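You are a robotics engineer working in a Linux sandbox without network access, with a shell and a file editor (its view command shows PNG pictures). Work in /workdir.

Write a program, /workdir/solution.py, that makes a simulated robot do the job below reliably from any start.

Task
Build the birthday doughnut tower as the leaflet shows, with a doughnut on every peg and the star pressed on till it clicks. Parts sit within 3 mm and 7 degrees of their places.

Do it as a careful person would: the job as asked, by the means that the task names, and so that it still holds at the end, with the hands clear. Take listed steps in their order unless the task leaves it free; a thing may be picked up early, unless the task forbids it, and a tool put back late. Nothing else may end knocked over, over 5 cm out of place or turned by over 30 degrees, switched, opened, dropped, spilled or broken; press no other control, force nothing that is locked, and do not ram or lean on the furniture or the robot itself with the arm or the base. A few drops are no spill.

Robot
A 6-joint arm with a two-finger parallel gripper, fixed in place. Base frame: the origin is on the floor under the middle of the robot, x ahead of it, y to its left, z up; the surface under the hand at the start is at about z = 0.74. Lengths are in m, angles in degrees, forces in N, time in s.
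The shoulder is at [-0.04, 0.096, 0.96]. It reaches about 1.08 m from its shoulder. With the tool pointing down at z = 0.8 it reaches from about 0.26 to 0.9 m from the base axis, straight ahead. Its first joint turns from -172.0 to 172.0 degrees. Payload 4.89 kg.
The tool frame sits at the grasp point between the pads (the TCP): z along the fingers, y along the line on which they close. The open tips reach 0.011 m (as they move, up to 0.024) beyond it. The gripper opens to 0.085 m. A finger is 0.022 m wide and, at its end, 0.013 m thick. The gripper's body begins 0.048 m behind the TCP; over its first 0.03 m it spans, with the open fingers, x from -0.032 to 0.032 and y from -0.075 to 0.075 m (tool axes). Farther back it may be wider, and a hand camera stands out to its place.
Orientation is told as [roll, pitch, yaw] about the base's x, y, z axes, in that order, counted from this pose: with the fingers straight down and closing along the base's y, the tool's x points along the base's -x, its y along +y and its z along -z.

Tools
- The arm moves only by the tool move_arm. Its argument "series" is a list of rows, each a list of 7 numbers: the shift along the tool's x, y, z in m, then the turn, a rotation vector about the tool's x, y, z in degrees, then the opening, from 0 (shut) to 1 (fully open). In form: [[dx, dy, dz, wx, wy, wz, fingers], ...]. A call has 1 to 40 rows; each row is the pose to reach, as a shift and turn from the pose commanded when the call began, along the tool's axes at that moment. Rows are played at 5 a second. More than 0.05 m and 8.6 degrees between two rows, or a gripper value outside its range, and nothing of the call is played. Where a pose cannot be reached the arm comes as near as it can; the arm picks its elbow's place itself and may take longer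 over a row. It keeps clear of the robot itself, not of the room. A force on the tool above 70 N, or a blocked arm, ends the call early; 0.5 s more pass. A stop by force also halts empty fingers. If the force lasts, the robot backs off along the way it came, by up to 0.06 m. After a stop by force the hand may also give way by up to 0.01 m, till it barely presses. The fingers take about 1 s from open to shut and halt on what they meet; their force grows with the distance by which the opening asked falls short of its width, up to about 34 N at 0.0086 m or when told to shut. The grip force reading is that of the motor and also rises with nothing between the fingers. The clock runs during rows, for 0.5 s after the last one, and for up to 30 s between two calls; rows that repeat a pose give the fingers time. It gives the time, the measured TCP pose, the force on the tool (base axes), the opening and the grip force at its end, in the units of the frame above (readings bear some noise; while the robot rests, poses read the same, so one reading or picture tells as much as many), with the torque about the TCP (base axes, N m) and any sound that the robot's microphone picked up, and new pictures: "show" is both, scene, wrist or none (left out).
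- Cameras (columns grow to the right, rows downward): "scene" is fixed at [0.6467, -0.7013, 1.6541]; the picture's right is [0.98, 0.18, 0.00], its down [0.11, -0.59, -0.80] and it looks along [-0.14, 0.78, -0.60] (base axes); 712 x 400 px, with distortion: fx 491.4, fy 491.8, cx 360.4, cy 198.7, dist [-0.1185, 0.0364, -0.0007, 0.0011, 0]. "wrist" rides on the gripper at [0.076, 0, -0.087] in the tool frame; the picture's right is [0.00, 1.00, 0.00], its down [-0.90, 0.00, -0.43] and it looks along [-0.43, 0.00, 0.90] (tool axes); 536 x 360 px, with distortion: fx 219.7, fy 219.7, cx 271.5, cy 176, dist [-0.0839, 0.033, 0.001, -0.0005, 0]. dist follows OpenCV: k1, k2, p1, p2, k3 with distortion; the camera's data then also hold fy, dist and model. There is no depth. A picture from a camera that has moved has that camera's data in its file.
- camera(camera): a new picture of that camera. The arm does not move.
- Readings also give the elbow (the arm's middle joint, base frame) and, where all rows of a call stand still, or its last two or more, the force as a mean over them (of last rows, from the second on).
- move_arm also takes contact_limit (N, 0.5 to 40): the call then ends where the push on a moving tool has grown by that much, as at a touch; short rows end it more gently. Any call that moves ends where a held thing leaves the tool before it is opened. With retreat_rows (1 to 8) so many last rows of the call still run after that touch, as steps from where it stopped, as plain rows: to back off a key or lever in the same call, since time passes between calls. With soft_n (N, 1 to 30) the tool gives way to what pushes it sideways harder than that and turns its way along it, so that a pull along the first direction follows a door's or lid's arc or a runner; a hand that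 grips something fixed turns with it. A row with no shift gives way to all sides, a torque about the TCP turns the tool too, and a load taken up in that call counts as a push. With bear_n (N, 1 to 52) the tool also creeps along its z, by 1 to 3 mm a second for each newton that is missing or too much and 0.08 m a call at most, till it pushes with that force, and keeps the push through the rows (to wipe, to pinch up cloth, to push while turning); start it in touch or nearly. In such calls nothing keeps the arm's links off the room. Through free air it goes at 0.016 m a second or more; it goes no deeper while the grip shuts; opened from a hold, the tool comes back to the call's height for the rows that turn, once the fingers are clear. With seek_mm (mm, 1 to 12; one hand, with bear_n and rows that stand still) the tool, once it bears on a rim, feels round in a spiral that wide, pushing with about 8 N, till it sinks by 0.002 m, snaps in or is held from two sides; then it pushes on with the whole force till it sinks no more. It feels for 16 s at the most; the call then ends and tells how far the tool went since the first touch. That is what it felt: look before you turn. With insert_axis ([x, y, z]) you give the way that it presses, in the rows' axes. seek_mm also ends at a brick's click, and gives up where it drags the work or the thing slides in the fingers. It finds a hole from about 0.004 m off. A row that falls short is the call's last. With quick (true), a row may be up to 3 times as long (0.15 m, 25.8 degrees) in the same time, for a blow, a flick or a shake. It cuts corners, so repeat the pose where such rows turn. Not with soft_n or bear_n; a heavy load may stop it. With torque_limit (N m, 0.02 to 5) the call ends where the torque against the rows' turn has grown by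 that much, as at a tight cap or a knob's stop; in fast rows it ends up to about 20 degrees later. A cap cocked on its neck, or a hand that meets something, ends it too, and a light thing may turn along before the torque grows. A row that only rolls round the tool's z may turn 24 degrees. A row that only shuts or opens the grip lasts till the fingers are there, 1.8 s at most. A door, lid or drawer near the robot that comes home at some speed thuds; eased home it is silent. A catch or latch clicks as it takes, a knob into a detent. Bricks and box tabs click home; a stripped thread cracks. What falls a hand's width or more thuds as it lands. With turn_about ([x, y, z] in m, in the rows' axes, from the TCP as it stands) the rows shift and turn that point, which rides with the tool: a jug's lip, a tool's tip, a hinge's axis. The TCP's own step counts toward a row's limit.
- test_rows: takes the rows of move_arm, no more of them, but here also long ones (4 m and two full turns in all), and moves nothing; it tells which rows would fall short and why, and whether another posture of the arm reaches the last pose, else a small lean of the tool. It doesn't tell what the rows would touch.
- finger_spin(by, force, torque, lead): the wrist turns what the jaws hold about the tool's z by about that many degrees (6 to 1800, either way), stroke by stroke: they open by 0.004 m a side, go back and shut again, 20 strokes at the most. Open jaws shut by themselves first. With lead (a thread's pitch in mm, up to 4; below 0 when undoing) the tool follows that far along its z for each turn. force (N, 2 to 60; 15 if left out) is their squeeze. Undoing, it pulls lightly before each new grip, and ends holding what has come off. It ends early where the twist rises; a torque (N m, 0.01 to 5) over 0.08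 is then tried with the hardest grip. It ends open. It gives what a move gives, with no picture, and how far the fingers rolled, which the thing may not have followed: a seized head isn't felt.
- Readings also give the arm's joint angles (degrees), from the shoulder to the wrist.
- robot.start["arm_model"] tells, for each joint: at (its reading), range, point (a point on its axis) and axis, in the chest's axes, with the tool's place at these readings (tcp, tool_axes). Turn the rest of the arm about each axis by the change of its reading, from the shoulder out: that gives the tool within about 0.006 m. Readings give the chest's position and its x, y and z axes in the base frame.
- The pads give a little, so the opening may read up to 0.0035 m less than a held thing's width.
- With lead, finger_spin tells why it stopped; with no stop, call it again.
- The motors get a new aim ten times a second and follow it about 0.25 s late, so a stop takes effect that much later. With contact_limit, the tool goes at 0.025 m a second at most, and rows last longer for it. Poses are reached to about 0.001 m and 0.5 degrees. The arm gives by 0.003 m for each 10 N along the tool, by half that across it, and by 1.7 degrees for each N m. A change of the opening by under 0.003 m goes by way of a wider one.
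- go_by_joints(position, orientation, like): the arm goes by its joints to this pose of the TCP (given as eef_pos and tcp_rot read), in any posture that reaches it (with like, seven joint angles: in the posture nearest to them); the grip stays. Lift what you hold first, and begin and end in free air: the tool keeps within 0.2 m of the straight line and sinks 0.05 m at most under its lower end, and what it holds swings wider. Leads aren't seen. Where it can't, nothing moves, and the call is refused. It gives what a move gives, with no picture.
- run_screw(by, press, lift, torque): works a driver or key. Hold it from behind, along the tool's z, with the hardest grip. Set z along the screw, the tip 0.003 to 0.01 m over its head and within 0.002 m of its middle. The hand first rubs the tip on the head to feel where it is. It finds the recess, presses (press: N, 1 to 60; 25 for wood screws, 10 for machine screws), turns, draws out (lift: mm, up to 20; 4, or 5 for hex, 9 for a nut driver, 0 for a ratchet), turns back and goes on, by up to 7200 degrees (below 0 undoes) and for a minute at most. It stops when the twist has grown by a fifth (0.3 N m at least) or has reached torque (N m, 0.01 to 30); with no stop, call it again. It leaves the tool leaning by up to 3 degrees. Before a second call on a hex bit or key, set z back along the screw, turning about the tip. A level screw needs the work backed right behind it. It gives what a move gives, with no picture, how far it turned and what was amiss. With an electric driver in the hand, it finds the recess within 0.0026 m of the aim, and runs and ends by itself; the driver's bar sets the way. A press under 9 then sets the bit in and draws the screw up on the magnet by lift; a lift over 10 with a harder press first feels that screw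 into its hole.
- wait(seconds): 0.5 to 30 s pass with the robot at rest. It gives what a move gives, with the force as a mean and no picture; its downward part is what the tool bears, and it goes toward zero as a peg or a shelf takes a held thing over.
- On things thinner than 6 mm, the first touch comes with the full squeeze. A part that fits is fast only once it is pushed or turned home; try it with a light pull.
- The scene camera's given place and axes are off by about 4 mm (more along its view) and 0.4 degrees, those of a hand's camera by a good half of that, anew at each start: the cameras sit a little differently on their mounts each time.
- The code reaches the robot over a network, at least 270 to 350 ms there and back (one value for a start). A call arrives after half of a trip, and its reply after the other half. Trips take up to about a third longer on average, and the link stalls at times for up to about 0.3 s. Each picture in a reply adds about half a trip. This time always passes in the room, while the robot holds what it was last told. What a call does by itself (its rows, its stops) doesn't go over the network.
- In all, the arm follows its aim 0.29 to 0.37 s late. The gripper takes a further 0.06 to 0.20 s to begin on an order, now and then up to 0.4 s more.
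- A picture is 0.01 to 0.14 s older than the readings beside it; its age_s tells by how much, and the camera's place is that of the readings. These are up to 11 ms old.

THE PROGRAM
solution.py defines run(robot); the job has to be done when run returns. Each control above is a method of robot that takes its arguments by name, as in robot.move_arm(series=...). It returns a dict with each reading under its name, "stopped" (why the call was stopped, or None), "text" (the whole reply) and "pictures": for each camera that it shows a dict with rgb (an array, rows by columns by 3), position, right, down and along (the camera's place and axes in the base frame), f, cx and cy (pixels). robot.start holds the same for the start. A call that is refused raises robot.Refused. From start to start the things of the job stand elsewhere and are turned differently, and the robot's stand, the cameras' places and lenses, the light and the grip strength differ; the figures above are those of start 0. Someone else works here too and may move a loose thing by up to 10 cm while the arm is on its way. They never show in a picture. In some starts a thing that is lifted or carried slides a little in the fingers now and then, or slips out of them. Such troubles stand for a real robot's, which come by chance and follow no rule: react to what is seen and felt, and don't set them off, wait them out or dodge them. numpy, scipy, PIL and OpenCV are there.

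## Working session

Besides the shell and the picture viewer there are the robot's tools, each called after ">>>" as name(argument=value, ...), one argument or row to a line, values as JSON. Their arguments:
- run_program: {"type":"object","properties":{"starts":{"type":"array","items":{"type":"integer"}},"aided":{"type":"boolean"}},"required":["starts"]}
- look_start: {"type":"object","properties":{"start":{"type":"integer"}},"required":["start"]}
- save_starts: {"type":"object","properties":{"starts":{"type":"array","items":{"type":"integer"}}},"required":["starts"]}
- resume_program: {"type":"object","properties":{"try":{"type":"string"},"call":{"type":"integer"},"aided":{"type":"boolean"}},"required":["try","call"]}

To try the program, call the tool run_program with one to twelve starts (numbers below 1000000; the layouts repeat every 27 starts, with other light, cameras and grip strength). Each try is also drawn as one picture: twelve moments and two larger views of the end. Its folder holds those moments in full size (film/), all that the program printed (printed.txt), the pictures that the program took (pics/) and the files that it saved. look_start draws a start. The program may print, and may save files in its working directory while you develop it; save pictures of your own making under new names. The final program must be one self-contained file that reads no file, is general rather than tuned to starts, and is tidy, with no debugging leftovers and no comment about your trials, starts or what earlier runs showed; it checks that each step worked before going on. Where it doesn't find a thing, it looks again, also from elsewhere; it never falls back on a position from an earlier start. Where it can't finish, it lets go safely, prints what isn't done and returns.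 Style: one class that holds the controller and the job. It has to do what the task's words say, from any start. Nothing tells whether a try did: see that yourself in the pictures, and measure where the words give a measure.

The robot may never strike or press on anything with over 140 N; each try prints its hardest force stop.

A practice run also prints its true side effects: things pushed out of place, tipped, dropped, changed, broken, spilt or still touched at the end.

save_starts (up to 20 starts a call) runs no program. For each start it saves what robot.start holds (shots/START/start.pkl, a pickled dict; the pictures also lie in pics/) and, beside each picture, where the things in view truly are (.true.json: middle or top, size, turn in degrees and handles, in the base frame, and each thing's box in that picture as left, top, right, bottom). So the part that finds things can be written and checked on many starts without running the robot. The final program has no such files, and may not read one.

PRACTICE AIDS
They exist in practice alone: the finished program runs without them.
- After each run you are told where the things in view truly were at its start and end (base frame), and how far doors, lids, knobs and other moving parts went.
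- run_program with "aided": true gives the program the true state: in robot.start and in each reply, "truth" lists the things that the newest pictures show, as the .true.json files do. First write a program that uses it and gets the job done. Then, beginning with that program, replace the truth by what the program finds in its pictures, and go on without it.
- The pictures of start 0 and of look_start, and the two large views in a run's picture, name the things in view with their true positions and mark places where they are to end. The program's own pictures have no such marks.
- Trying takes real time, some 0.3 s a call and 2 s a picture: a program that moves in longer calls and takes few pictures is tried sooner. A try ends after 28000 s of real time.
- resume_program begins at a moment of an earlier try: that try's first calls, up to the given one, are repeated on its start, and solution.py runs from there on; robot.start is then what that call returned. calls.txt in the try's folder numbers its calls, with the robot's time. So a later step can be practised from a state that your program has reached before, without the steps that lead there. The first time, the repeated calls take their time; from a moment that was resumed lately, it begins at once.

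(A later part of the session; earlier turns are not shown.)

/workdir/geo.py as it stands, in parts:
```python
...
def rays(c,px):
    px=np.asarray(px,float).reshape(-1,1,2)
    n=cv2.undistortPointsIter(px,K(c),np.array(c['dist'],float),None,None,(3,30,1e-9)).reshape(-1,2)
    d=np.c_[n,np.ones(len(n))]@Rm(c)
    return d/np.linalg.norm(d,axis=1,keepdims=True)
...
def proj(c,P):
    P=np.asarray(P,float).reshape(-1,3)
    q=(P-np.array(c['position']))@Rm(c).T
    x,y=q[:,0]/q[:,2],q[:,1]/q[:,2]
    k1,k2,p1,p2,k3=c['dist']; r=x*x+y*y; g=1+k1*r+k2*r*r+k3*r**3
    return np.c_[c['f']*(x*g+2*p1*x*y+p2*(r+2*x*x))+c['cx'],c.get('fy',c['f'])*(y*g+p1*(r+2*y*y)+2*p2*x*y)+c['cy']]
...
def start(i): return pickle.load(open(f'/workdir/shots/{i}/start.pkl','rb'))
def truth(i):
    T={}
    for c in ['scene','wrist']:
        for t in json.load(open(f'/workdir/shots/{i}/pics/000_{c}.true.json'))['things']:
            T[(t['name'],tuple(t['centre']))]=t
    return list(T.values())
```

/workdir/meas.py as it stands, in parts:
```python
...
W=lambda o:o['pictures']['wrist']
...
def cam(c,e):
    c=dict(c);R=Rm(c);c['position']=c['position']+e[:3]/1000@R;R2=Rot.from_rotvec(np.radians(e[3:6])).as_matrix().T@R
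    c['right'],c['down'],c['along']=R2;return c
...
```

View /workdir/start0/pics/000_scene.png

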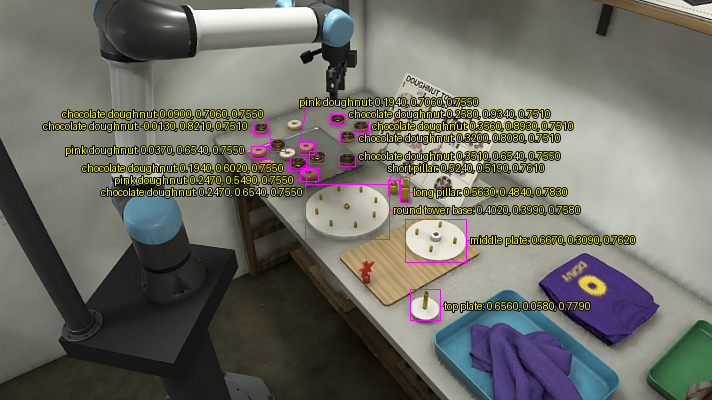

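View /workdir/start0/pics/000_wrist.png

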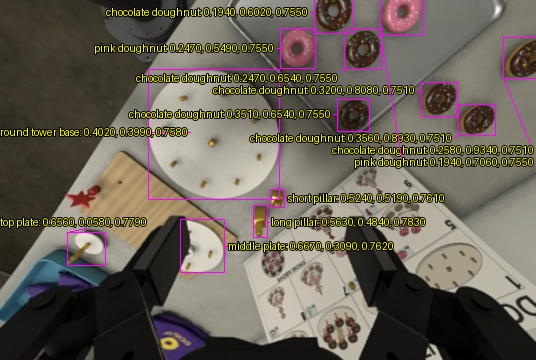

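```bash
cd /workdir; cat > t3.py <<'E'
from meas import *
tiles=[]
for s in (11,20,8,13):
    L=pickle.load(open(f'runs/006_start{s}/log.pkl','rb'))['log']
    U,V=np.meshgrid(np.arange(-.75,.7,.0017),np.arange(1.2,.35,-.0017))
    P=np.c_[(U+V).ravel()*.7071,(V-U).ravel()*.7071,np.full(U.size,.755)]
    acc=0;ws=1e-9
    for o in L[:8]:
        c=W(o);px=proj(c,P).reshape(*U.shape,2).astype(np.float32);d=P-c['position'];r=np.linalg.norm(d,axis=1)
        m=np.ones((360,536),np.float32);m[205:,130:200]=0;m[205:,340:410]=0;m[245:]=0
        w=cv2.remap(m,px[...,0],px[...,1],1)*((d@c['along']>0.05)*(abs(d[:,2])/r)**8).reshape(U.shape)
        acc=acc+cv2.remap(c['rgb'],px[...,0],px[...,1],1)*w[...,None];ws=ws+w[...,None]
    tiles.append((acc/ws)[...,::-1].astype(np.uint8))
cv2.imwrite('v/a.png',np.vstack([np.hstack(tiles[:2]),np.hstack(tiles[2:])]))
e=np.load('e0.npy')
c=cam(W(L5[7]),e);im=c['rgb'].astype(float).mean(2)
cv2.imwrite('v/b.png',cv2.resize(c['rgb'][...,::-1],None,fx=2.5,fy=2.5,interpolation=cv2.INTER_CUBIC))
print('side cam',c['position'],[(r,int(im[r,250:290].mean())) for r in range(140,180)])
for r in (160,165,170,173):
    d=rays(c,[[270,r]])[0];o=c['position'];print(r,[(z,round((o+d*(z-o[2])/d[2])[:2].sum()*.7071,4)) for z in (.74,.745,.75,.755)],d.round(3))
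E
python t3.py; python -c "
from geo import *
for t in truth(0): print(t)
"; cat runs/006_start1/printed.txt | tail -50
```

```text
side cam [-0.01441135  0.46315229  0.76515297] [(140, 121), (141, 120), (142, 118), (143, 116), (144, 111), (145, 106), (146, 101), (147, 96), (148, 86), (149, 67), (150, 52), (151, 50), (152, 48), (153, 43), (154, 38), (155, 37), (156, 41), (157, 42), (158, 43), (159, 47), (160, 51), (161, 53), (162, 55), (163, 56), (164, 62), (165, 67), (166, 66), (167, 92), (168, 160), (169, 166), (170, 105), (171, 41), (172, 26), (173, 30), (174, 33), (175, 37), (176, 41), (177, 46), (178, 51), (179, 54)]
160 [(0.74, np.float64(0.4831)), (0.745, np.float64(0.4501)), (0.75, np.float64(0.4172)), (0.755, np.float64(0.3842))] [ 0.694  0.704 -0.15 ]
165 [(0.74, np.float64(0.5129)), (0.745, np.float64(0.474)), (0.75, np.float64(0.4351)), (0.755, np.float64(0.3963))] [ 0.696  0.707 -0.128]
170 [(0.74, np.float64(0.5556)), (0.745, np.float64(0.5083)), (0.75, np.float64(0.4609)), (0.755, np.float64(0.4135))] [ 0.698  0.708 -0.105]
173 [(0.74, np.float64(0.5914)), (0.745, np.float64(0.537)), (0.75, np.float64(0.4825)), (0.755, np.float64(0.428))] [ 0.699  0.709 -0.091]
{'name': 'round tower base', 'centre': [0.402, 0.399, 0.758], 'size': [0.248, 0.248, 0.036], 'yaw': 50.0, 'tilt': 0, 'foot_top_z': [0.74, 0.776], 'box': [148, 69, 279, 199]}
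{'name': 'long pillar', 'centre': [0.563, 0.484, 0.783], 'size': [0.024, 0.024, 0.087], 'yaw': -82.0, 'tilt': 0, 'foot_top_z': [0.74, 0.827], 'box': [253, 205, 267, 237]}
{'name': 'middle plate', 'centre': [0.667, 0.309, 0.762], 'size': [0.166, 0.166, 0.026], 'yaw': -145.0, 'tilt': 0, 'foot_top_z': [0.749, 0.775], 'box': [180, 219, 224, 272]}
{'name': 'short pillar', 'centre': [0.524, 0.519, 0.761], 'size': [0.024, 0.024, 0.043], 'yaw': 168.0, 'tilt': 0, 'foot_top_z': [0.74, 0.783], 'box': [270, 189, 284, 207]}
{'name': 'top plate', 'centre': [0.656, 0.058, 0.779], 'size': [0.068, 0.068, 0.079], 'yaw': -118.0, 'tilt': 0, 'foot_top_z': [0.74, 0.819], 'box': [67, 232, 105, 265]}
{'name': 'chocolate doughnut', 'centre': [-0.013, 0.821, 0.751], 'size': [0.056, 0.056, 0.023], 'yaw': 104.0, 'tilt': 0, 'foot_top_z': [0.74, 0.763]}
{'name': 'chocolate doughnut', 'centre': [0.194, 0.602, 0.755], 'size': [0.056, 0.056, 0.023], 'yaw': 93.0, 'tilt': 0, 'foot_top_z': [0.744, 0.767], 'box': [314, -10, 353, 33]}
{'name': 'chocolate doughnut', 'centre': [0.356, 0.893, 0.751], 'size': [0.056, 0.056, 0.023], 'yaw': 59.0, 'tilt': 0, 'foot_top_z': [0.74, 0.763], 'box': [458, 104, 495, 135]}
{'name': 'chocolate doughnut', 'centre': [0.351, 0.654, 0.755], 'size': [0.056, 0.056, 0.023], 'yaw': -150.0, 'tilt': 0, 'foot_top_z': [0.744, 0.767], 'box': [337, 99, 369, 131]}
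{'name': 'chocolate doughnut', 'centre': [0.32, 0.808, 0.751], 'size': [0.056, 0.056, 0.023], 'yaw': -118.0, 'tilt': 0, 'foot_top_z': [0.74, 0.763], 'box': [421, 82, 457, 116]}
{'name': 'chocolate doughnut', 'centre': [0.258, 0.934, 0.751], 'size': [0.056, 0.056, 0.023], 'yaw': -56.0, 'tilt': 0, 'foot_top_z': [0.74, 0.763], 'box': [503, 37, 557, 78]}
{'name': 'chocolate doughnut', 'centre': [0.09, 0.706, 0.755], 'size': [0.056, 0.056, 0.023], 'yaw': -13.0, 'tilt': 0, 'foot_top_z': [0.744, 0.767]}
{'name': 'chocolate doughnut', 'centre': [0.247, 0.654, 0.755], 'size': [0.056, 0.056, 0.023], 'yaw': -55.0, 'tilt': 0, 'foot_top_z': [0.744, 0.767], 'box': [344, 29, 381, 69]}
{'name': 'pink doughnut', 'centre': [0.037, 0.654, 0.755], 'size': [0.056, 0.056, 0.023], 'yaw': 135.0, 'tilt': 0, 'foot_top_z': [0.744, 0.767]}
{'name': 'pink doughnut', 'centre': [0.247, 0.549, 0.755], 'size': [0.056, 0.056, 0.023], 'yaw': 146.0, 'tilt': 0, 'foot_top_z': [0.744, 0.767], 'box': [280, 28, 315, 68]}
{'name': 'pink doughnut', 'centre': [0.194, 0.706, 0.755], 'size': [0.056, 0.056, 0.023], 'yaw': -108.0, 'tilt': 0, 'foot_top_z': [0.744, 0.767], 'box': [380, -9, 422, 35]}
[0.578  0.0453 1.08  ] 5.0 err [-3.8 -3.6 -0.7] [-0.1 -0.1  0.1] F [0.1, 0.9, 0.3] 0.0851 0.1  {'mean force': [-0.31, -0.87, 0.01]}
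[0.5103 0.26   1.08  ] 7.9 err [4.  2.5 1.9] [ 0.3  0.1 -0.3] F [-0.6, -0.1, -0.2] 0.0851 0.3  {'mean force': [-0.06, 0.84, -0.17]}
[0.3927 0.4751 1.08  ] 18.2 err [ 1.7 -2.   5.5] [ 0.  -0.3  0.2] F [0.0, -1.0, 0.7] 0.0851 0.1  {'mean force': [0.45, -0.38, -0.3]}
[0.6876 0.432  0.9015] 51.8 err [-4.3  2.9 -2.4] [0.2 0.  0.2] F [-0.4, 0.4, -1.0] 0.0851 0.1  {'mean force': [0.25, 0.28, -0.32]}
```

View /workdir/v/a.png

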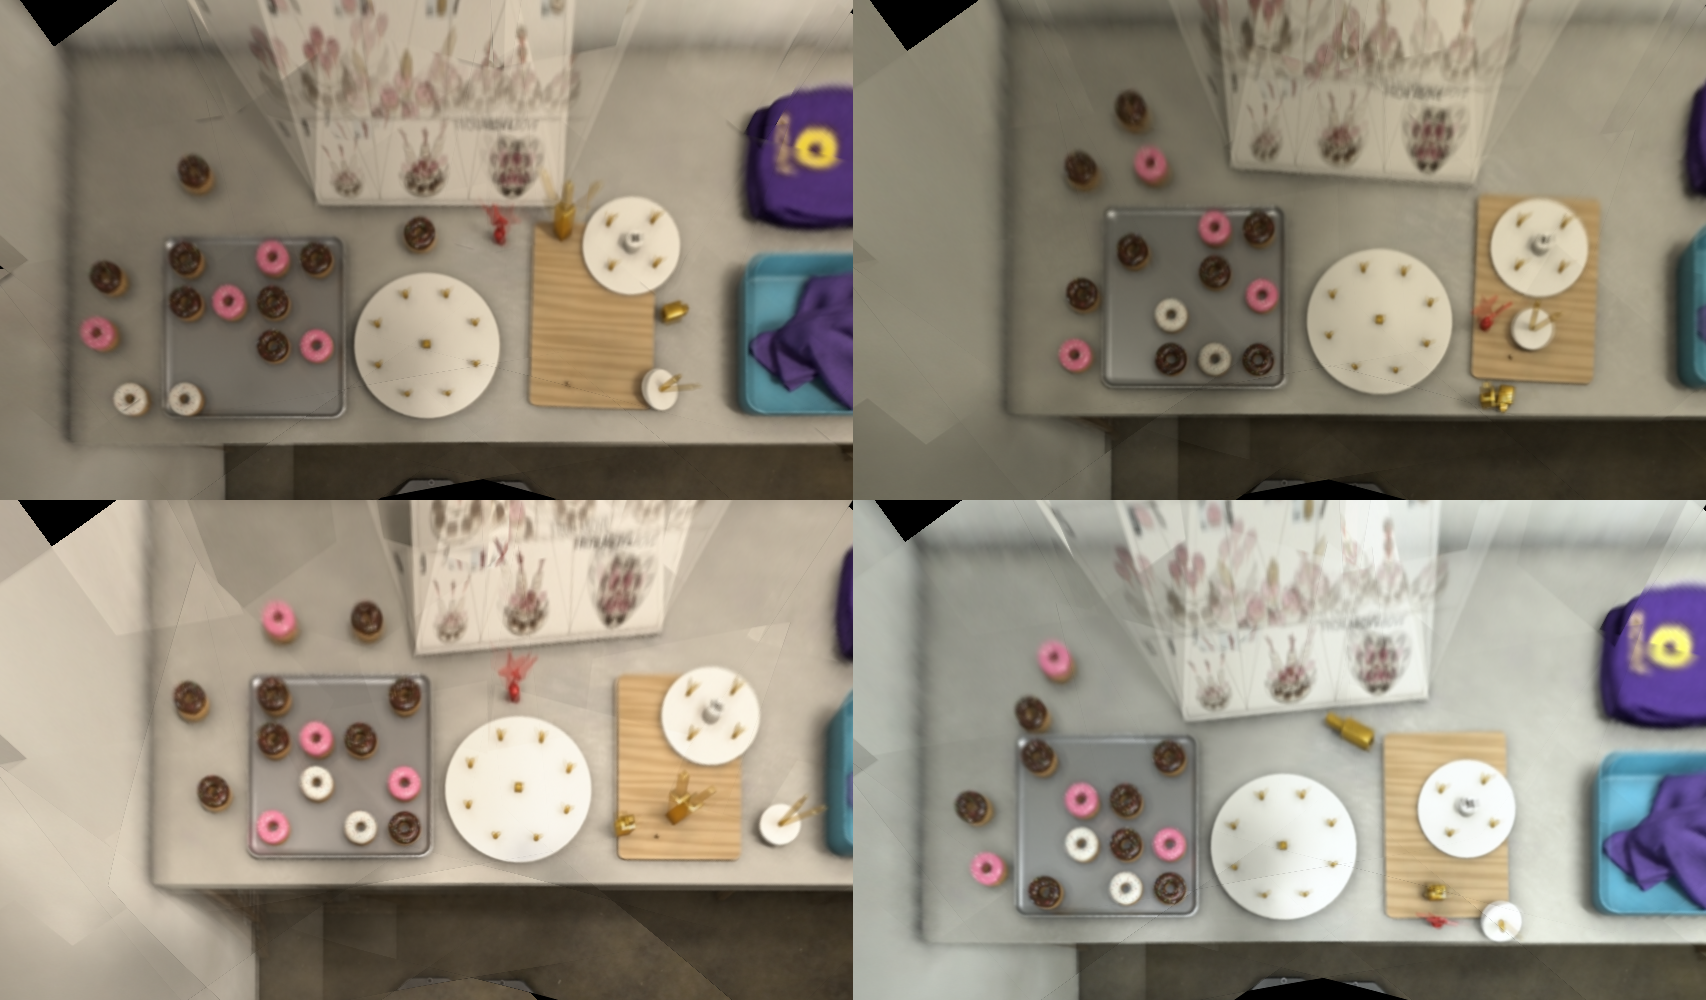

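View /workdir/v/b.png

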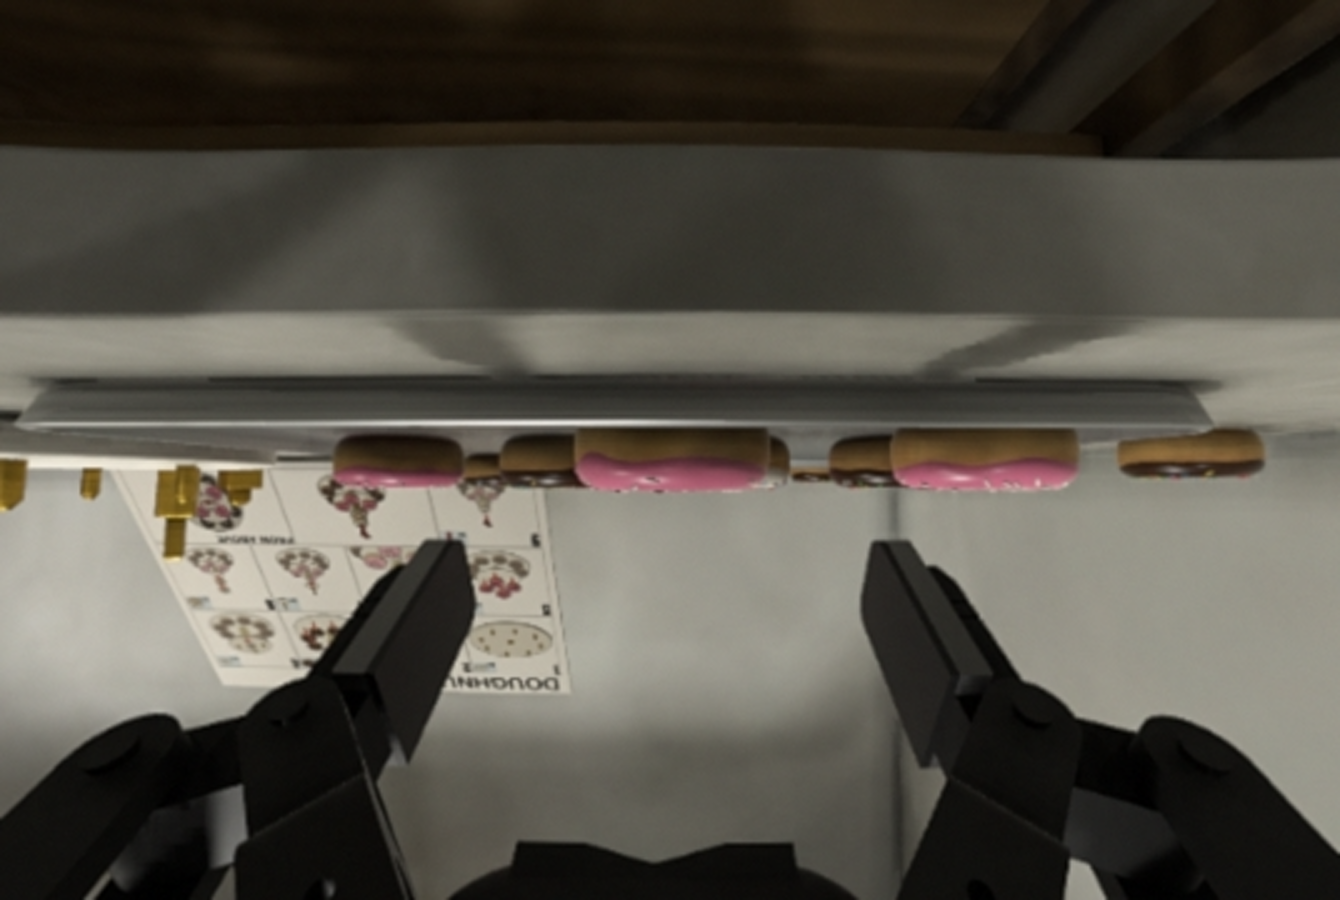

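```bash
cd /workdir; time python meas.py; cat runs/003_start0/printed.txt | tail -45; python - <<'E'
import pickle
s=pickle.load(open('/workdir/shots/0/start.pkl','rb'))
print({k:v for k,v in s.items() if k not in('pictures',)})
print({k:v for k,v in s['pictures']['wrist'].items() if k!='rgb'})
E
```

```text
base pose [401.19 399.64 740.    49.65] cam [ 3.08 -2.25  4.08  0.08 -0.15 -0.11] shape [123.   16.   90.    4.   31.5  35.5   2.1   5.8  25.6  30.    3.2] med res 0.13
long pose [562.35 484.71 740.   -81.28] cam [ 3.08 -2.25  4.08  0.09 -0.15 -0.11] shape [11.4 51.7  5.8 82.9 86.9  3.5] med res 0.12
short pose [523.53 520.   740.   169.37] cam [ 3.08 -2.25  4.08  0.09 -0.15 -0.11] shape [11.2 29.6  5.6 39.4 43.1  3.3] med res 0.19
middle pose [ 666.26  309.74  749.   -145.26] cam [ 3.08 -2.25  4.08  0.07 -0.15 -0.11] shape [82.6  6.2 53.   4.  21.8 25.9  1.9] med res 0.17
top pose [655.84  58.91 740.     1.79] cam [ 3.08 -2.25  4.08  0.08 -0.15 -0.11] shape [33.6 18.2  5.  67.8  3.1 76.6 78.3  2.4] med res 0.12
star pose [ 505.93  128.05  749.   -129.21] cam [ 3.08 -2.25  4.08  0.08 -0.16 -0.11] shape [25.3 10.7 46.   2.8  8.7 17.8 23.2  2.8] med res 0.15
[0.523  0.763  1.0086] t: 5.3 | eef_pos: [0.525, 0.7621, 1.0092] | tcp_rot: [-0.1, -34.9, 45.9] | wrist_force: [0.0, -0.4, 0.6] | ft_torque: [0.01, 0.01, 0.01] | width: 0.0852 | grip_force: 0.1 | joint angles: [50.8, 43.2, 0.0, 64.4, 142.4, 92.9, 4.0] | elbow: [0.2393, 0.2273, 1.2729] | joints allow a turn about the tool's z of: [170.0, -170.0] | chest position: [0.0, -0.0, 0.96] | chest axes: [[1.0, 0.0, 0.0], [0.0, 1.0, 0.0], [0.0, 0.0, 1.0]]
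[0.5983 0.6908 1.0086] t: 7.2 | eef_pos: [0.5987, 0.6905, 1.0097] | tcp_rot: [0.0, -35.0, 45.9] | wrist_force: [-0.2, 0.2, -0.7] | ft_torque: [0.0, -0.01, -0.03] | width: 0.0852 | grip_force: 0.0 | joint angles: [42.7, 40.3, 0.0, 69.5, 144.9, 88.1, -2.6] | elbow: [0.2588, 0.1915, 1.284] | joints allow a turn about the tool's z of: [170.0, -170.0] | chest position: [0.0001, -0.0, 0.96] | chest axes: [[1.0, -0.0001, -0.0001], [0.0001, 1.0, 0.0], [0.0001, 0.0, 1.0]]
[0.6735 0.6185 1.0086] t: 10.1 | eef_pos: [0.6736, 0.6183, 1.0083] | tcp_rot: [0.0, -35.0, 45.9] | wrist_force: [0.2, -0.6, 0.2] | ft_torque: [-0.02, 0.01, 0.01] | width: 0.0852 | grip_force: 0.0 | joint angles: [34.5, 39.5, 0.0, 71.0, 145.1, 83.4, -9.4] | elbow: [0.2797, 0.1562, 1.2881] | joints allow a turn about the tool's z of: [180.0, -160.0] | chest position: [0.0, -0.0, 0.96] | chest axes: [[1.0, 0.0, 0.0], [0.0, 1.0, 0.0], [0.0, 0.0, 1.0]]
[0.7488 0.5463 1.0086] t: 12.2 | eef_pos: [0.7492, 0.5458, 1.0084] | tcp_rot: [0.0, -35.1, 45.9] | wrist_force: [-0.4, 0.0, -0.2] | ft_torque: [0.01, 0.01, -0.03] | width: 0.0852 | grip_force: 0.0 | joint angles: [26.5, 40.6, 0.0, 69.0, 143.1, 79.0, -16.1] | elbow: [0.3039, 0.131, 1.2825] | joints allow a turn about the tool's z of: [190.0, -150.0] | chest position: [0.0, -0.0, 0.96] | chest axes: [[1.0, -0.0001, 0.0], [0.0001, 1.0, 0.0], [0.0, 0.0, 1.0]]
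[0.7288 0.5263 1.0386] t: 13.9 | eef_pos: [0.7288, 0.5258, 1.0377] | tcp_rot: [0.0, -35.0, 45.9] | wrist_force: [-0.2, 0.5, 0.1] | ft_torque: [0.02, -0.02, -0.02] | width: 0.0852 | grip_force: 0.1 | joint angles: [25.8, 35.3, 0.0, 73.4, 142.1, 78.6, -16.7] | elbow: [0.2797, 0.1133, 1.3045] | joints allow a turn about the tool's z of: [190.0, -150.0] | chest position: [0.0, -0.0, 0.96] | chest axes: [[1.0, 0.0, 0.0], [0.0, 1.0, 0.0], [0.0, 0.0, 1.0]]
[0.4955 0.7328 0.937 ] t: 17.5 | eef_pos: [0.4954, 0.732, 0.9377] | tcp_rot: [0.0, -35.0, 45.9] | wrist_force: [-0.9, 0.5, -0.5] | ft_torque: [-0.02, -0.02, 0.0] | width: 0.0852 | grip_force: 0.1 | joint angles: [51.0, 41.9, 0.0, 78.3, 155.2, 92.9, 4.2] | elbow: [0.2323, 0.2261, 1.2745] | joints allow a turn about the tool's z of: [170.0, -180.0] | chest position: [0.0, -0.0, 0.96] | chest axes: [[1.0, 0.0, 0.0], [0.0, 1.0, 0.0], [0.0, 0.0, 1.0]]
[0.5708 0.6605 0.937 ] t: 19.6 | eef_pos: [0.5711, 0.6599, 0.9361] | tcp_rot: [0.1, -35.1, 45.9] | wrist_force: [0.0, -0.3, 0.5] | ft_torque: [0.02, 0.04, -0.03] | width: 0.0852 | grip_force: 0.0 | joint angles: [42.4, 39.6, 0.0, 82.9, 157.5, 87.9, -2.9] | elbow: [0.2546, 0.1887, 1.2871] | joints allow a turn about the tool's z of: [170.0, -170.0] | chest position: [0.0, -0.0, 0.96] | chest axes: [[1.0, -0.0001, 0.0], [0.0001, 1.0, 0.0], [0.0, 0.0, 1.0]]
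[0.646  0.5883 0.937 ] t: 22.5 | eef_pos: [0.6472, 0.5871, 0.9363] | tcp_rot: [0.0, -35.0, 45.9] | wrist_force: [-0.3, 0.1, -0.9] | ft_torque: [-0.01, 0.02, -0.02] | width: 0.0852 | grip_force: 0.1 | joint angles: [33.6, 38.9, 0.0, 84.0, 157.3, 82.9, -10.1] | elbow: [0.2782, 0.1537, 1.2903] | joints allow a turn about the tool's z of: [180.0, -160.0] | chest position: [0.0, -0.0, 0.96] | chest axes: [[1.0, 0.0, 0.0], [0.0, 1.0, 0.0], [0.0, 0.0, 1.0]]
[0.7213 0.516  0.937 ] t: 24.4 | eef_pos: [0.7217, 0.5144, 0.9373] | tcp_rot: [0.1, -35.0, 45.9] | wrist_force: [0.4, 0.5, 0.5] | ft_torque: [-0.04, 0.02, 0.01] | width: 0.0852 | grip_force: 0.1 | joint angles: [25.2, 39.7, 0.0, 82.1, 155.0, 78.2, -17.2] | elbow: [0.3015, 0.1208, 1.2854] | joints allow a turn about the tool's z of: [190.0, -150.0] | chest position: [0.0, -0.0, 0.96] | chest axes: [[1.0, -0.0001, 0.0], [0.0001, 1.0, 0.0], [0.0, 0.0, 1.0]]
[0.7013 0.496  0.967 ] t: 26.0 | eef_pos: [0.7014, 0.4955, 0.9695] | tcp_rot: [0.0, -35.1, 45.9] | wrist_force: [0.3, -0.3, -0.7] | ft_torque: [0.01, 0.0, 0.0] | width: 0.0852 | grip_force: 0.1 | joint angles: [24.5, 34.1, 0.0, 86.4, 153.7, 77.9, -17.8] | elbow: [0.2754, 0.1065, 1.311] | joints allow a turn about the tool's z of: [190.0, -150.0] | chest position: [0.0, -0.0, 0.96] | chest axes: [[1.0, 0.0, 0.0], [0.0, 1.0, 0.0], [0.0, 0.0, 1.0]]
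[0.472  0.707  0.8761] t: 29.6 | eef_pos: [0.4724, 0.706, 0.8762] | tcp_rot: [0.0, -35.0, 45.9] | wrist_force: [-0.1, 0.2, -1.0] | ft_torque: [0.01, 0.0, 0.01] | width: 0.0852 | grip_force: 0.0 | joint angles: [51.2, 43.0, 0.0, 87.4, 165.3, 93.0, 4.3] | elbow: [0.2352, 0.231, 1.2731] | joints allow a turn about the tool's z of: [170.0, -180.0] | chest position: [0.0, -0.0, 0.96] | chest axes: [[1.0, 0.0, 0.0], [0.0, 1.0, 0.0], [0.0, 0.0, 1.0]]
[0.5473 0.6348 0.8761] t: 31.6 | eef_pos: [0.5488, 0.6344, 0.8767] | tcp_rot: [0.1, -35.0, 45.9] | wrist_force: [-0.4, 0.4, 0.0] | ft_torque: [0.03, 0.04, -0.03] | width: 0.0852 | grip_force: 0.1 | joint angles: [42.1, 40.8, 0.0, 91.6, 167.4, 87.7, -3.2] | elbow: [0.2618, 0.1925, 1.2806] | joints allow a turn about the tool's z of: [170.0, -170.0] | chest position: [0.0, -0.0, 0.96] | chest axes: [[1.0, -0.0001, 0.0], [0.0001, 1.0, 0.0], [0.0, 0.0, 1.0]]
[0.6225 0.5625 0.8761] t: 33.5 | eef_pos: [0.6226, 0.5632, 0.8757] | tcp_rot: [0.1, -35.0, 45.9] | wrist_force: [0.5, -0.2, -0.2] | ft_torque: [0.01, -0.03, 0.01] | width: 0.0852 | grip_force: 0.0 | joint angles: [33.0, 40.1, 0.0, 92.8, 167.3, 82.6, -10.6] | elbow: [0.2852, 0.1559, 1.2859] | joints allow a turn about the tool's z of: [180.0, -160.0] | chest position: [0.0, -0.0, 0.96] | chest axes: [[1.0, -0.0001, 0.0], [0.0001, 1.0, 0.0], [0.0, 0.0, 1.0]]
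[0.6978 0.4903 0.8761] t: 35.5 | eef_pos: [0.6966, 0.4906, 0.8741] | tcp_rot: [0.1, -35.0, 45.9] | wrist_force: [0.3, 0.3, 0.5] | ft_torque: [0.0, -0.01, 0.0] | width: 0.0852 | grip_force: 0.0 | joint angles: [24.3, 41.0, 0.0, 91.2, 165.2, 77.7, -18.0] | elbow: [0.3098, 0.1213, 1.2824] | joints allow a turn about the tool's z of: [190.0, -150.0] | chest position: [0.0, -0.0, 0.96] | chest axes: [[1.0, -0.0001, 0.0], [0.0001, 1.0, 0.0], [0.0, 0.0, 1.0]]
[0.6778 0.4703 0.9061] t: 37.0 | eef_pos: [0.6771, 0.4708, 0.9041] | tcp_rot: [0.0, -35.1, 45.9] | wrist_force: [0.6, -0.5, 0.7] | ft_torque: [-0.02, -0.02, -0.02] | width: 0.0852 | grip_force: 0.1 | joint angles: [23.4, 35.4, 0.0, 95.9, 164.3, 77.2, -18.8] | elbow: [0.2831, 0.105, 1.3051] | joints allow a turn about the tool's z of: [190.0, -150.0] | chest position: [0.0, -0.0, 0.96] | chest axes: [[1.0, 0.0, 0.0], [0.0, 1.0, 0.0], [0.0, 0.0, 1.0]]
[0.45 0.42 1.  ] t: 39.4 | eef_pos: [0.45, 0.4188, 0.9987] | tcp_rot: [-0.2, -0.4, 45.8] | wrist_force: [0.8, -0.6, 0.2] | ft_torque: [0.01, 0.01, 0.03] | width: 0.0852 | grip_force: 0.1 | joint angles: [33.5, 11.8, 0.0, 98.5, 110.7, 90.1, -12.3] | elbow: [0.1322, 0.0499, 1.3768] | joints allow a turn about the tool's z of: [180.0, -160.0] | chest position: [0.0, -0.0, 0.96] | chest axes: [[1.0, 0.0001, 0.0], [-0.0001, 1.0, 0.0], [0.0, 0.0, 1.0]]
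[0.45 0.42 0.95] t: 40.9 | eef_pos: [0.4499, 0.4201, 0.9498] | tcp_rot: [-0.1, -0.1, 45.8] | wrist_force: [-0.9, 0.2, 0.5] | ft_torque: [-0.02, -0.01, -0.01] | width: 0.0852 | grip_force: 0.0 | joint angles: [33.7, 14.8, 0.0, 102.5, 117.3, 90.1, -12.2] | elbow: [0.1457, 0.0662, 1.3694] | joints allow a turn about the tool's z of: [180.0, -160.0] | chest position: [0.0, -0.0, 0.96] | chest axes: [[1.0, 0.0, 0.0], [0.0, 1.0, 0.0], [0.0, 0.0, 1.0]]
[0.402 0.399 0.95 ] t: 42.5 | eef_pos: [0.4023, 0.398, 0.9507] | tcp_rot: [-0.1, -0.1, 45.9] | wrist_force: [0.8, -0.6, 0.5] | ft_torque: [0.02, -0.03, -0.01] | width: 0.0852 | grip_force: 0.1 | joint angles: [34.5, 8.5, 0.0, 110.1, 118.7, 90.1, -11.3] | elbow: [0.1086, 0.0433, 1.3827] | joints allow a turn about the tool's z of: [180.0, -160.0] | chest position: [0.0, -0.0, 0.96] | chest axes: [[1.0, 0.0, 0.0], [0.0, 1.0, 0.0], [0.0, 0.0, 1.0]]
[0.4269 0.4248 0.8893] t: 44.1 | eef_pos: [0.4266, 0.4224, 0.8891] | tcp_rot: [-0.1, 0.0, 45.8] | wrist_force: [0.4, 0.4, -0.9] | ft_torque: [-0.02, 0.03, -0.04] | width: 0.0852 | grip_force: 0.1 | joint angles: [35.2, 17.6, 0.0, 109.1, 126.7, 90.1, -10.6] | elbow: [0.1607, 0.08, 1.3652] | joints allow a turn about the tool's z of: [180.0, -160.0] | chest position: [0.0, -0.0, 0.96] | chest axes: [[1.0, 0.0, 0.0], [0.0, 1.0, 0.0], [0.0, 0.0, 1.0]]
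[0.3674 0.3632 0.8828] t: 46.2 | eef_pos: [0.3684, 0.3634, 0.8823] | tcp_rot: [0.3, -25.1, 45.8] | wrist_force: [0.3, -0.5, -0.9] | ft_torque: [0.06, 0.01, 0.0] | width: 0.0852 | grip_force: 0.1 | joint angles: [29.6, 4.8, 0.0, 140.6, 169.5, 82.9, -14.8] | elbow: [0.0891, 0.0232, 1.3819] | joints allow a turn about the tool's z of: [190.0, -160.0] | chest position: [0.0, -0.0, 0.96] | chest axes: [[1.0, 0.0, 0.0], [0.0, 1.0, 0.0], [0.0, 0.0, 1.0]]
[0.3674 0.3632 0.95  ] t: 48.3 | eef_pos: [0.3674, 0.3628, 0.9497] | tcp_rot: [0.0, 0.2, 45.9] | wrist_force: [0.2, 0.1, -1.2] | ft_torque: [0.03, 0.0, -0.03] | width: 0.0852 | grip_force: 0.1 | joint angles: [33.4, 2.1, 0.0, 117.3, 119.3, 90.1, -12.5] | elbow: [0.0686, 0.0146, 1.386] | joints allow a turn about the tool's z of: [180.0, -160.0] | chest position: [0.0, -0.0, 0.96] | chest axes: [[1.0, 0.0, 0.0], [0.0, 1.0, 0.0], [0.0, 0.0, 1.0]]
[0.402 0.399 0.95 ] t: 49.9 | eef_pos: [0.4036, 0.399, 0.9499] | tcp_rot: [0.0, 0.2, 45.9] | wrist_force: [-0.7, 0.2, 0.7] | ft_torque: [-0.02, 0.0, 0.03] | width: 0.0852 | grip_force: 0.1 | joint angles: [34.5, 8.9, 0.0, 109.6, 118.3, 90.1, -11.4] | elbow: [0.108, 0.0439, 1.3816] | joints allow a turn about the tool's z of: [180.0, -160.0] | chest position: [0.0, -0.0, 0.96] | chest axes: [[1.0, 0.0, 0.0], [0.0, 1.0, 0.0], [0.0, 0.0, 1.0]]
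[0.4345 0.4327 0.8303] t: 51.7 | eef_pos: [0.4342, 0.4307, 0.8297] | tcp_rot: [0.0, 0.2, 45.9] | wrist_force: [-0.2, 0.1, 0.5] | ft_torque: [0.01, 0.01, -0.01] | width: 0.0852 | grip_force: 0.0 | joint angles: [35.5, 24.5, 0.0, 110.1, 134.3, 90.0, -10.4] | elbow: [0.1999, 0.1074, 1.3487] | joints allow a turn about the tool's z of: [180.0, -160.0] | chest position: [0.0, -0.0, 0.96] | chest axes: [[1.0, 0.0, 0.0], [0.0, 1.0, 0.0], [0.0, 0.0, 1.0]]
[0.3956 0.3924 0.8386] t: 53.8 | eef_pos: [0.3949, 0.3911, 0.8375] | tcp_rot: [-0.1, -25.0, 45.9] | wrist_force: [0.0, 0.0, -0.4] | ft_torque: [0.02, 0.01, -0.01] | width: 0.0852 | grip_force: 0.0 | joint angles: [31.4, 17.0, 0.0, 136.5, 177.9, 84.0, -13.2] | elbow: [0.1629, 0.0732, 1.3633] | joints allow a turn about the tool's z of: [180.0, -160.0] | chest position: [0.0, -0.0, 0.96] | chest axes: [[1.0, 0.0, 0.0], [0.0, 1.0, 0.0], [0.0, 0.0, 1.0]]
[0.3956 0.3924 0.95  ] t: 55.9 | eef_pos: [0.3969, 0.3905, 0.9504] | tcp_rot: [0.1, -0.2, 45.8] | wrist_force: [0.0, 0.3, 0.6] | ft_torque: [0.0, -0.01, -0.01] | width: 0.0852 | grip_force: 0.0 | joint angles: [34.1, 7.3, 0.0, 111.6, 119.1, 89.9, -11.7] | elbow: [0.1002, 0.036, 1.3834] | joints allow a turn about the tool's z of: [180.0, -160.0] | chest position: [0.0, -0.0, 0.96] | chest axes: [[1.0, 0.0, 0.0], [0.0, 1.0, 0.0], [0.0, 0.0, 1.0]]
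[0.545 0.5   0.95 ] t: 58.1 | eef_pos: [0.5448, 0.499, 0.949] | tcp_rot: [0.1, -0.1, 45.8] | wrist_force: [0.0, 0.1, -0.2] | ft_torque: [-0.01, 0.0, -0.01] | width: 0.0852 | grip_force: 0.1 | joint angles: [34.7, 30.3, 0.0, 80.0, 110.4, 89.9, -11.1] | elbow: [0.2317, 0.1284, 1.3265] | joints allow a turn about the tool's z of: [180.0, -160.0] | chest position: [0.0, -0.0, 0.96] | chest axes: [[1.0, 0.0, 0.0], [0.0, 1.0, 0.0], [0.0, 0.0, 1.0]]
[0.5763 0.5324 0.8702] t: 59.9 | eef_pos: [0.5767, 0.5327, 0.8692] | tcp_rot: [0.1, -0.2, 45.8] | wrist_force: [-0.1, 0.2, 0.0] | ft_torque: [0.02, 0.02, -0.01] | width: 0.0852 | grip_force: 0.1 | joint angles: [35.4, 40.6, 0.0, 75.3, 116.1, 89.9, -10.4] | elbow: [0.2819, 0.163, 1.2824] | joints allow a turn about the tool's z of: [180.0, -160.0] | chest position: [0.0, -0.0, 0.96] | chest axes: [[1.0, 0.0, 0.0], [0.0, 1.0, 0.0], [0.0, 0.0, 1.0]]
[0.5339 0.4885 0.876 ] t: 62.0 | eef_pos: [0.5345, 0.4891, 0.8756] | tcp_rot: [-0.1, -25.1, 45.8] | wrist_force: [0.0, 0.2, 0.0] | ft_torque: [-0.01, -0.01, 0.02] | width: 0.0852 | grip_force: 0.0 | joint angles: [32.5, 28.0, 0.0, 107.9, 160.4, 84.5, -12.1] | elbow: [0.2254, 0.1132, 1.3376] | joints allow a turn about the tool's z of: [180.0, -160.0] | chest position: [0.0, -0.0, 0.96] | chest axes: [[1.0, 0.0, 0.0], [0.0, 1.0, 0.0], [0.0, 0.0, 1.0]]
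[0.5339 0.4885 0.95  ] t: 64.2 | eef_pos: [0.5333, 0.4887, 0.9499] | tcp_rot: [0.1, -0.2, 46.1] | wrist_force: [0.9, 0.4, 0.3] | ft_torque: [0.0, 0.0, 0.02] | width: 0.0852 | grip_force: 0.0 | joint angles: [34.5, 28.2, 0.0, 83.1, 111.5, 89.8, -11.6] | elbow: [0.2221, 0.1184, 1.3359] | joints allow a turn about the tool's z of: [180.0, -160.0] | chest position: [0.0, -0.0, 0.96] | chest axes: [[1.0, 0.0, 0.0], [0.0, 1.0, 0.0], [0.0, 0.0, 1.0]]
[0.667 0.309 0.95 ] t: 66.3 | eef_pos: [0.6631, 0.3081, 0.9516] | tcp_rot: [0.0, 0.0, 46.1] | wrist_force: [0.2, 0.2, -0.1] | ft_torque: [-0.03, 0.01, -0.02] | width: 0.0852 | grip_force: 0.0 | joint angles: [15.7, 27.8, 0.0, 83.4, 111.3, 90.0, -30.5] | elbow: [0.2491, 0.0604, 1.3367] | joints allow a turn about the tool's z of: [200.0, -140.0] | chest position: [0.0, -0.0, 0.96] | chest axes: [[1.0, -0.0001, 0.0], [0.0001, 1.0, 0.0], [0.0, 0.0, 1.0]]
[0.6983 0.3414 0.8402] t: 68.1 | eef_pos: [0.6961, 0.3419, 0.8404] | tcp_rot: [-0.1, 0.0, 46.1] | wrist_force: [-0.1, 0.9, -0.6] | ft_torque: [0.02, 0.0, -0.02] | width: 0.0852 | grip_force: 0.0 | joint angles: [17.6, 40.1, 0.0, 80.9, 121.0, 90.1, -28.5] | elbow: [0.3186, 0.0904, 1.2848] | joints allow a turn about the tool's z of: [200.0, -140.0] | chest position: [0.0, -0.0, 0.96] | chest axes: [[1.0, 0.0, 0.0], [0.0, 1.0, 0.0], [0.0, 0.0, 1.0]]
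[0.6559 0.2975 0.846 ] t: 70.2 | eef_pos: [0.6551, 0.2977, 0.8459] | tcp_rot: [0.2, -24.9, 46.1] | wrist_force: [-0.1, -0.2, 0.0] | ft_torque: [-0.02, -0.01, -0.02] | width: 0.0852 | grip_force: 0.1 | joint angles: [9.5, 29.4, 0.0, 110.5, 160.2, 75.3, -34.0] | elbow: [0.262, 0.0427, 1.329] | joints allow a turn about the tool's z of: [200.0, -140.0] | chest position: [0.0, -0.0, 0.96] | chest axes: [[1.0, 0.0, 0.0], [0.0, 1.0, 0.0], [0.0, 0.0, 1.0]]
[0.6559 0.2975 0.95  ] t: 72.4 | eef_pos: [0.656, 0.2969, 0.9503] | tcp_rot: [-0.1, -0.1, 46.2] | wrist_force: [0.8, 0.8, 0.3] | ft_torque: [0.01, -0.03, -0.02] | width: 0.0852 | grip_force: 0.1 | joint angles: [14.8, 26.4, 0.0, 85.9, 112.4, 90.0, -31.3] | elbow: [0.2416, 0.0543, 1.3433] | joints allow a turn about the tool's z of: [200.0, -140.0] | chest position: [0.0, -0.0, 0.96] | chest axes: [[1.0, 0.0, 0.0], [0.0, 1.0, 0.0], [0.0, 0.0, 1.0]]
[0.656 0.058 0.95 ] t: 74.8 | eef_pos: [0.6557, 0.0574, 0.9509] | tcp_rot: [0.0, -0.2, 46.1] | wrist_force: [0.3, -0.3, -0.4] | ft_torque: [0.01, 0.04, 0.04] | width: 0.0852 | grip_force: 0.0 | joint angles: [-7.5, 17.9, 0.0, 98.1, 116.1, 89.9, -53.6] | elbow: [0.1882, -0.0088, 1.3658] | joints allow a turn about the tool's z of: [220.0, -120.0] | chest position: [0.0, -0.0, 0.96] | chest axes: [[1.0, -0.0001, 0.0], [0.0001, 1.0, 0.0], [0.0, 0.0, 1.0]]
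[0.6873 0.0904 0.8702] t: 76.5 | eef_pos: [0.6862, 0.0896, 0.8698] | tcp_rot: [0.0, -0.1, 46.1] | wrist_force: [0.7, -0.3, 0.2] | ft_torque: [0.0, 0.02, 0.0] | width: 0.0852 | grip_force: 0.1 | joint angles: [-4.1, 27.6, 0.0, 97.5, 125.2, 89.9, -50.2] | elbow: [0.2582, -0.0056, 1.3379] | joints allow a turn about the tool's z of: [220.0, -120.0] | chest position: [0.0, -0.0, 0.96] | chest axes: [[1.0, 0.0, 0.0], [0.0, 1.0, 0.0], [0.0, 0.0, 1.0]]
[0.6449 0.0465 0.876 ] t: 78.7 | eef_pos: [0.6453, 0.046, 0.8765] | tcp_rot: [0.1, -24.9, 46.1] | wrist_force: [0.5, -0.7, 0.4] | ft_torque: [0.0, -0.04, 0.03] | width: 0.0852 | grip_force: 0.1 | joint angles: [-18.1, 18.3, 0.0, 118.9, 148.4, 67.7, -62.1] | elbow: [0.1923, -0.0376, 1.3631] | joints allow a turn about the tool's z of: [230.0, -110.0] | chest position: [0.0, -0.0, 0.96] | chest axes: [[1.0, -0.0001, 0.0], [0.0001, 1.0, 0.0], [0.0, 0.0, 1.0]]
[0.6449 0.0465 0.95  ] t: 80.8 | eef_pos: [0.6446, 0.0461, 0.9491] | tcp_rot: [-0.2, 0.1, 46.0] | wrist_force: [0.1, -0.6, 0.2] | ft_torque: [-0.02, 0.0, 0.04] | width: 0.0852 | grip_force: 0.2 | joint angles: [-8.6, 16.5, 0.0, 100.3, 116.8, 90.2, -54.7] | elbow: [0.1798, -0.009, 1.3672] | joints allow a turn about the tool's z of: [230.0, -120.0] | chest position: [0.0, -0.0, 0.96] | chest axes: [[1.0, 0.0, 0.0], [0.0, 1.0, 0.0], [0.0, 0.0, 1.0]]
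[0.509 0.133 0.95 ] t: 82.8 | eef_pos: [0.5083, 0.1328, 0.9472] | tcp_rot: [-0.3, 0.0, 46.0] | wrist_force: [-0.3, -0.9, 0.0] | ft_torque: [-0.02, 0.01, 0.01] | width: 0.0852 | grip_force: 0.1 | joint angles: [0.0, 1.1, 0.0, 118.9, 120.2, 90.2, -46.1] | elbow: [0.0671, 0.0063, 1.3858] | joints allow a turn about the tool's z of: [220.0, -120.0] | chest position: [0.0, -0.0, 0.96] | chest axes: [[1.0, 0.0001, 0.0], [-0.0001, 1.0, 0.0], [0.0, 0.0, 1.0]]
[0.5403 0.1654 0.8702] t: 84.5 | eef_pos: [0.5389, 0.1666, 0.8696] | tcp_rot: [-0.2, 0.1, 46.0] | wrist_force: [0.3, -0.2, 0.4] | ft_torque: [-0.02, -0.01, -0.02] | width: 0.0852 | grip_force: 0.1 | joint angles: [4.0, 13.3, 0.0, 118.7, 132.0, 90.2, -42.1] | elbow: [0.1595, 0.0127, 1.3744] | joints allow a turn about the tool's z of: [210.0, -130.0] | chest position: [0.0, -0.0, 0.96] | chest axes: [[1.0, 0.0, 0.0], [0.0, 1.0, 0.0], [0.0, 0.0, 1.0]]
[0.4979 0.1215 0.876 ] t: 86.7 | eef_pos: [0.4967, 0.121, 0.8757] | tcp_rot: [0.1, -24.9, 46.0] | wrist_force: [-0.1, 0.0, 0.2] | ft_torque: [-0.02, 0.03, -0.03] | width: 0.0852 | grip_force: 0.0 | joint angles: [-13.9, 1.3, 0.0, 141.5, 155.8, 68.5, -57.5] | elbow: [0.0694, 0.004, 1.3841] | joints allow a turn about the tool's z of: [230.0, -110.0] | chest position: [0.0, -0.0, 0.96] | chest axes: [[1.0, 0.0, 0.0], [0.0, 1.0, 0.0], [0.0, 0.0, 1.0]]
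[0.4979 0.1215 0.95  ] t: 88.8 | eef_pos: [0.4977, 0.1215, 0.9499] | tcp_rot: [-0.1, 0.1, 45.9] | wrist_force: [-0.7, -0.2, -0.4] | ft_torque: [0.02, 0.01, 0.0] | width: 0.0852 | grip_force: 0.2 | joint angles: [-1.6, -1.0, 0.0, 120.4, 119.5, 90.1, -47.5] | elbow: [0.0518, 0.0067, 1.3844] | joints allow a turn about the tool's z of: [220.0, -120.0] | chest position: [0.0, -0.0, 0.96] | chest axes: [[1.0, 0.0, 0.0], [0.0, 1.0, 0.0], [0.0, 0.0, 1.0]]
[0.2  0.65 0.95] t: 92.8 | eef_pos: [0.1997, 0.6479, 0.9501] | tcp_rot: [-0.1, 0.1, 45.9] | wrist_force: [0.8, 0.4, 0.2] | ft_torque: [0.03, -0.03, -0.01] | width: 0.0852 | grip_force: 0.0 | joint angles: [66.2, 26.1, 0.0, 86.3, 112.3, 90.1, 20.3] | elbow: [0.1299, 0.173, 1.3401] | joints allow a turn about the tool's z of: [150.0, -190.0] | chest position: [0.0, -0.0, 0.96] | chest axes: [[1.0, 0.0001, 0.0], [-0.0001, 1.0, 0.0], [0.0, 0.0, 1.0]]
[0.2275 0.6785 0.8697] t: 94.3 | eef_pos: [0.2267, 0.6781, 0.8685] | tcp_rot: [-0.1, 0.1, 45.9] | wrist_force: [-0.4, -0.3, 0.4] | ft_torque: [0.02, -0.03, -0.03] | width: 0.0852 | grip_force: 0.1 | joint angles: [65.1, 35.4, 0.0, 84.6, 119.9, 90.0, 19.2] | elbow: [0.1568, 0.2264, 1.3075] | joints allow a turn about the tool's z of: [150.0, -190.0] | chest position: [0.0, -0.0, 0.96] | chest axes: [[1.0, 0.0, 0.0], [0.0, 1.0, 0.0], [0.0, 0.0, 1.0]]
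[0.1748 0.6239 0.8681] t: 96.5 | eef_pos: [0.1741, 0.6227, 0.8674] | tcp_rot: [-0.1, -25.1, 46.0] | wrist_force: [0.3, -0.2, 0.7] | ft_torque: [-0.01, 0.02, 0.0] | width: 0.0852 | grip_force: 0.1 | joint angles: [71.5, 25.7, 0.0, 113.2, 161.7, 100.6, 23.4] | elbow: [0.1115, 0.1766, 1.3417] | joints allow a turn about the tool's z of: [150.0, -190.0] | chest position: [0.0, -0.0, 0.96] | chest axes: [[1.0, 0.0, 0.0], [0.0, 1.0, 0.0], [0.0, 0.0, 1.0]]
[0.1748 0.6239 1.    ] t: 98.6 | eef_pos: [0.1744, 0.6238, 1.0] | tcp_rot: [-0.2, -0.1, 46.1] | wrist_force: [-0.8, 0.0, -0.1] | ft_torque: [-0.03, -0.03, -0.02] | width: 0.0852 | grip_force: 0.1 | joint angles: [67.5, 20.1, 0.0, 87.3, 107.5, 90.2, 21.4] | elbow: [0.1073, 0.1363, 1.3587] | joints allow a turn about the tool's z of: [150.0, -190.0] | chest position: [0.0, -0.0, 0.96] | chest axes: [[1.0, 0.0, 0.0], [0.0, 1.0, 0.0], [0.0, 0.0, 1.0]]
{'stopped': None, 'text': 't: 0.0\neef_pos: [0.3609, 0.507, 1.0698]\ntcp_rot: [0.0, 0.0, 0.0]\nwrist_force: [-0.4, -0.6, 0.0]\nft_torque: [0.03, -0.01, -0.02]\nwidth: 0.0852\ngrip_force: 0.1\njoint angles: [46.2, 11.8, 0.0, 87.6, 99.4, 90.0, 46.2]\nelbow: [0.1148, 0.0692, 1.3766]\nchest position: [0.0, -0.0, 0.96]\nchest axes: [[1.0, 0.0, 0.0], [0.0, 1.0, 0.0], [0.0, 0.0, 1.0]]', 't': 0.0, 'eef_pos': [0.3609, 0.507, 1.0698], 'tcp_rot': [0.0, 0.0, 0.0], 'wrist_force': [-0.4, -0.6, 0.0], 'ft_torque': [0.03, -0.01, -0.02], 'width': 0.0852, 'grip_force': 0.1, 'joint angles': [46.2, 11.8, 0.0, 87.6, 99.4, 90.0, 46.2], 'elbow': [0.1148, 0.0692, 1.3766], 'chest position': [0.0, -0.0, 0.96], 'chest axes': [[1.0, 0.0, 0.0], [0.0, 1.0, 0.0], [0.0, 0.0, 1.0]], 'arm_model': {'at': [46.17, 11.83, 0.0, 87.58, 99.42, 90.01, 46.16], 'range': [[-170.0, 170.0], [-95.0, 112.0], [0.0, 0.0], [2.0, 164.0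], [-66.0, 273.0], [-170.0, 170.0], [-175.0, 175.0]], 'point': [[0.06, 0.0, 0.0], [-0.0396, 0.0956, 0.0], [-0.0396, 0.0956, 0.0], [0.1153, 0.0677, 0.416], [0.3831, 0.3467, 0.3519], [0.2915, 0.4346, 0.3519], [0.3608, 0.5068, 0.2519]], 'axis': [[0.0, 0.0, 1.0], [-0.7214, 0.6925, 0.0], [0.0, 0.0, 0.0], [-0.7214, 0.6925, 0.0], [0.7214, -0.6925, 0.0], [-0.6925, -0.7214, -0.0001], [0.0002, -0.0001, -1.0]], 'slides': [False, False, False, False, False, False, False], 'tcp': [0.3608, 0.5068, 0.1098], 'tool_axes': [[-1.0, -0.0003, -0.0002], [-0.0003, 1.0, -0.0001], [0.0002, -0.0001, -1.0]]}}
{'position': array([0.2847, 0.5073, 1.157 ]), 'right': array([-0.0013,  1.    ,  0.0015]), 'down': array([9.027e-01, 6.000e-04, 4.304e-01]), 'along': array([ 0.4304,  0.0019, -0.9027]), 'f': 219.7, 'cx': 271.5, 'cy': 176.0, 'fy': 219.7, 'dist': array([-0.0839,  0.033 ,  0.001 , -0.0005,  0.    ]), 'model': 'radial', 'age_s': 0.024}
real	0m12.925s
user	0m18.597s
sys	0m0.284s
```

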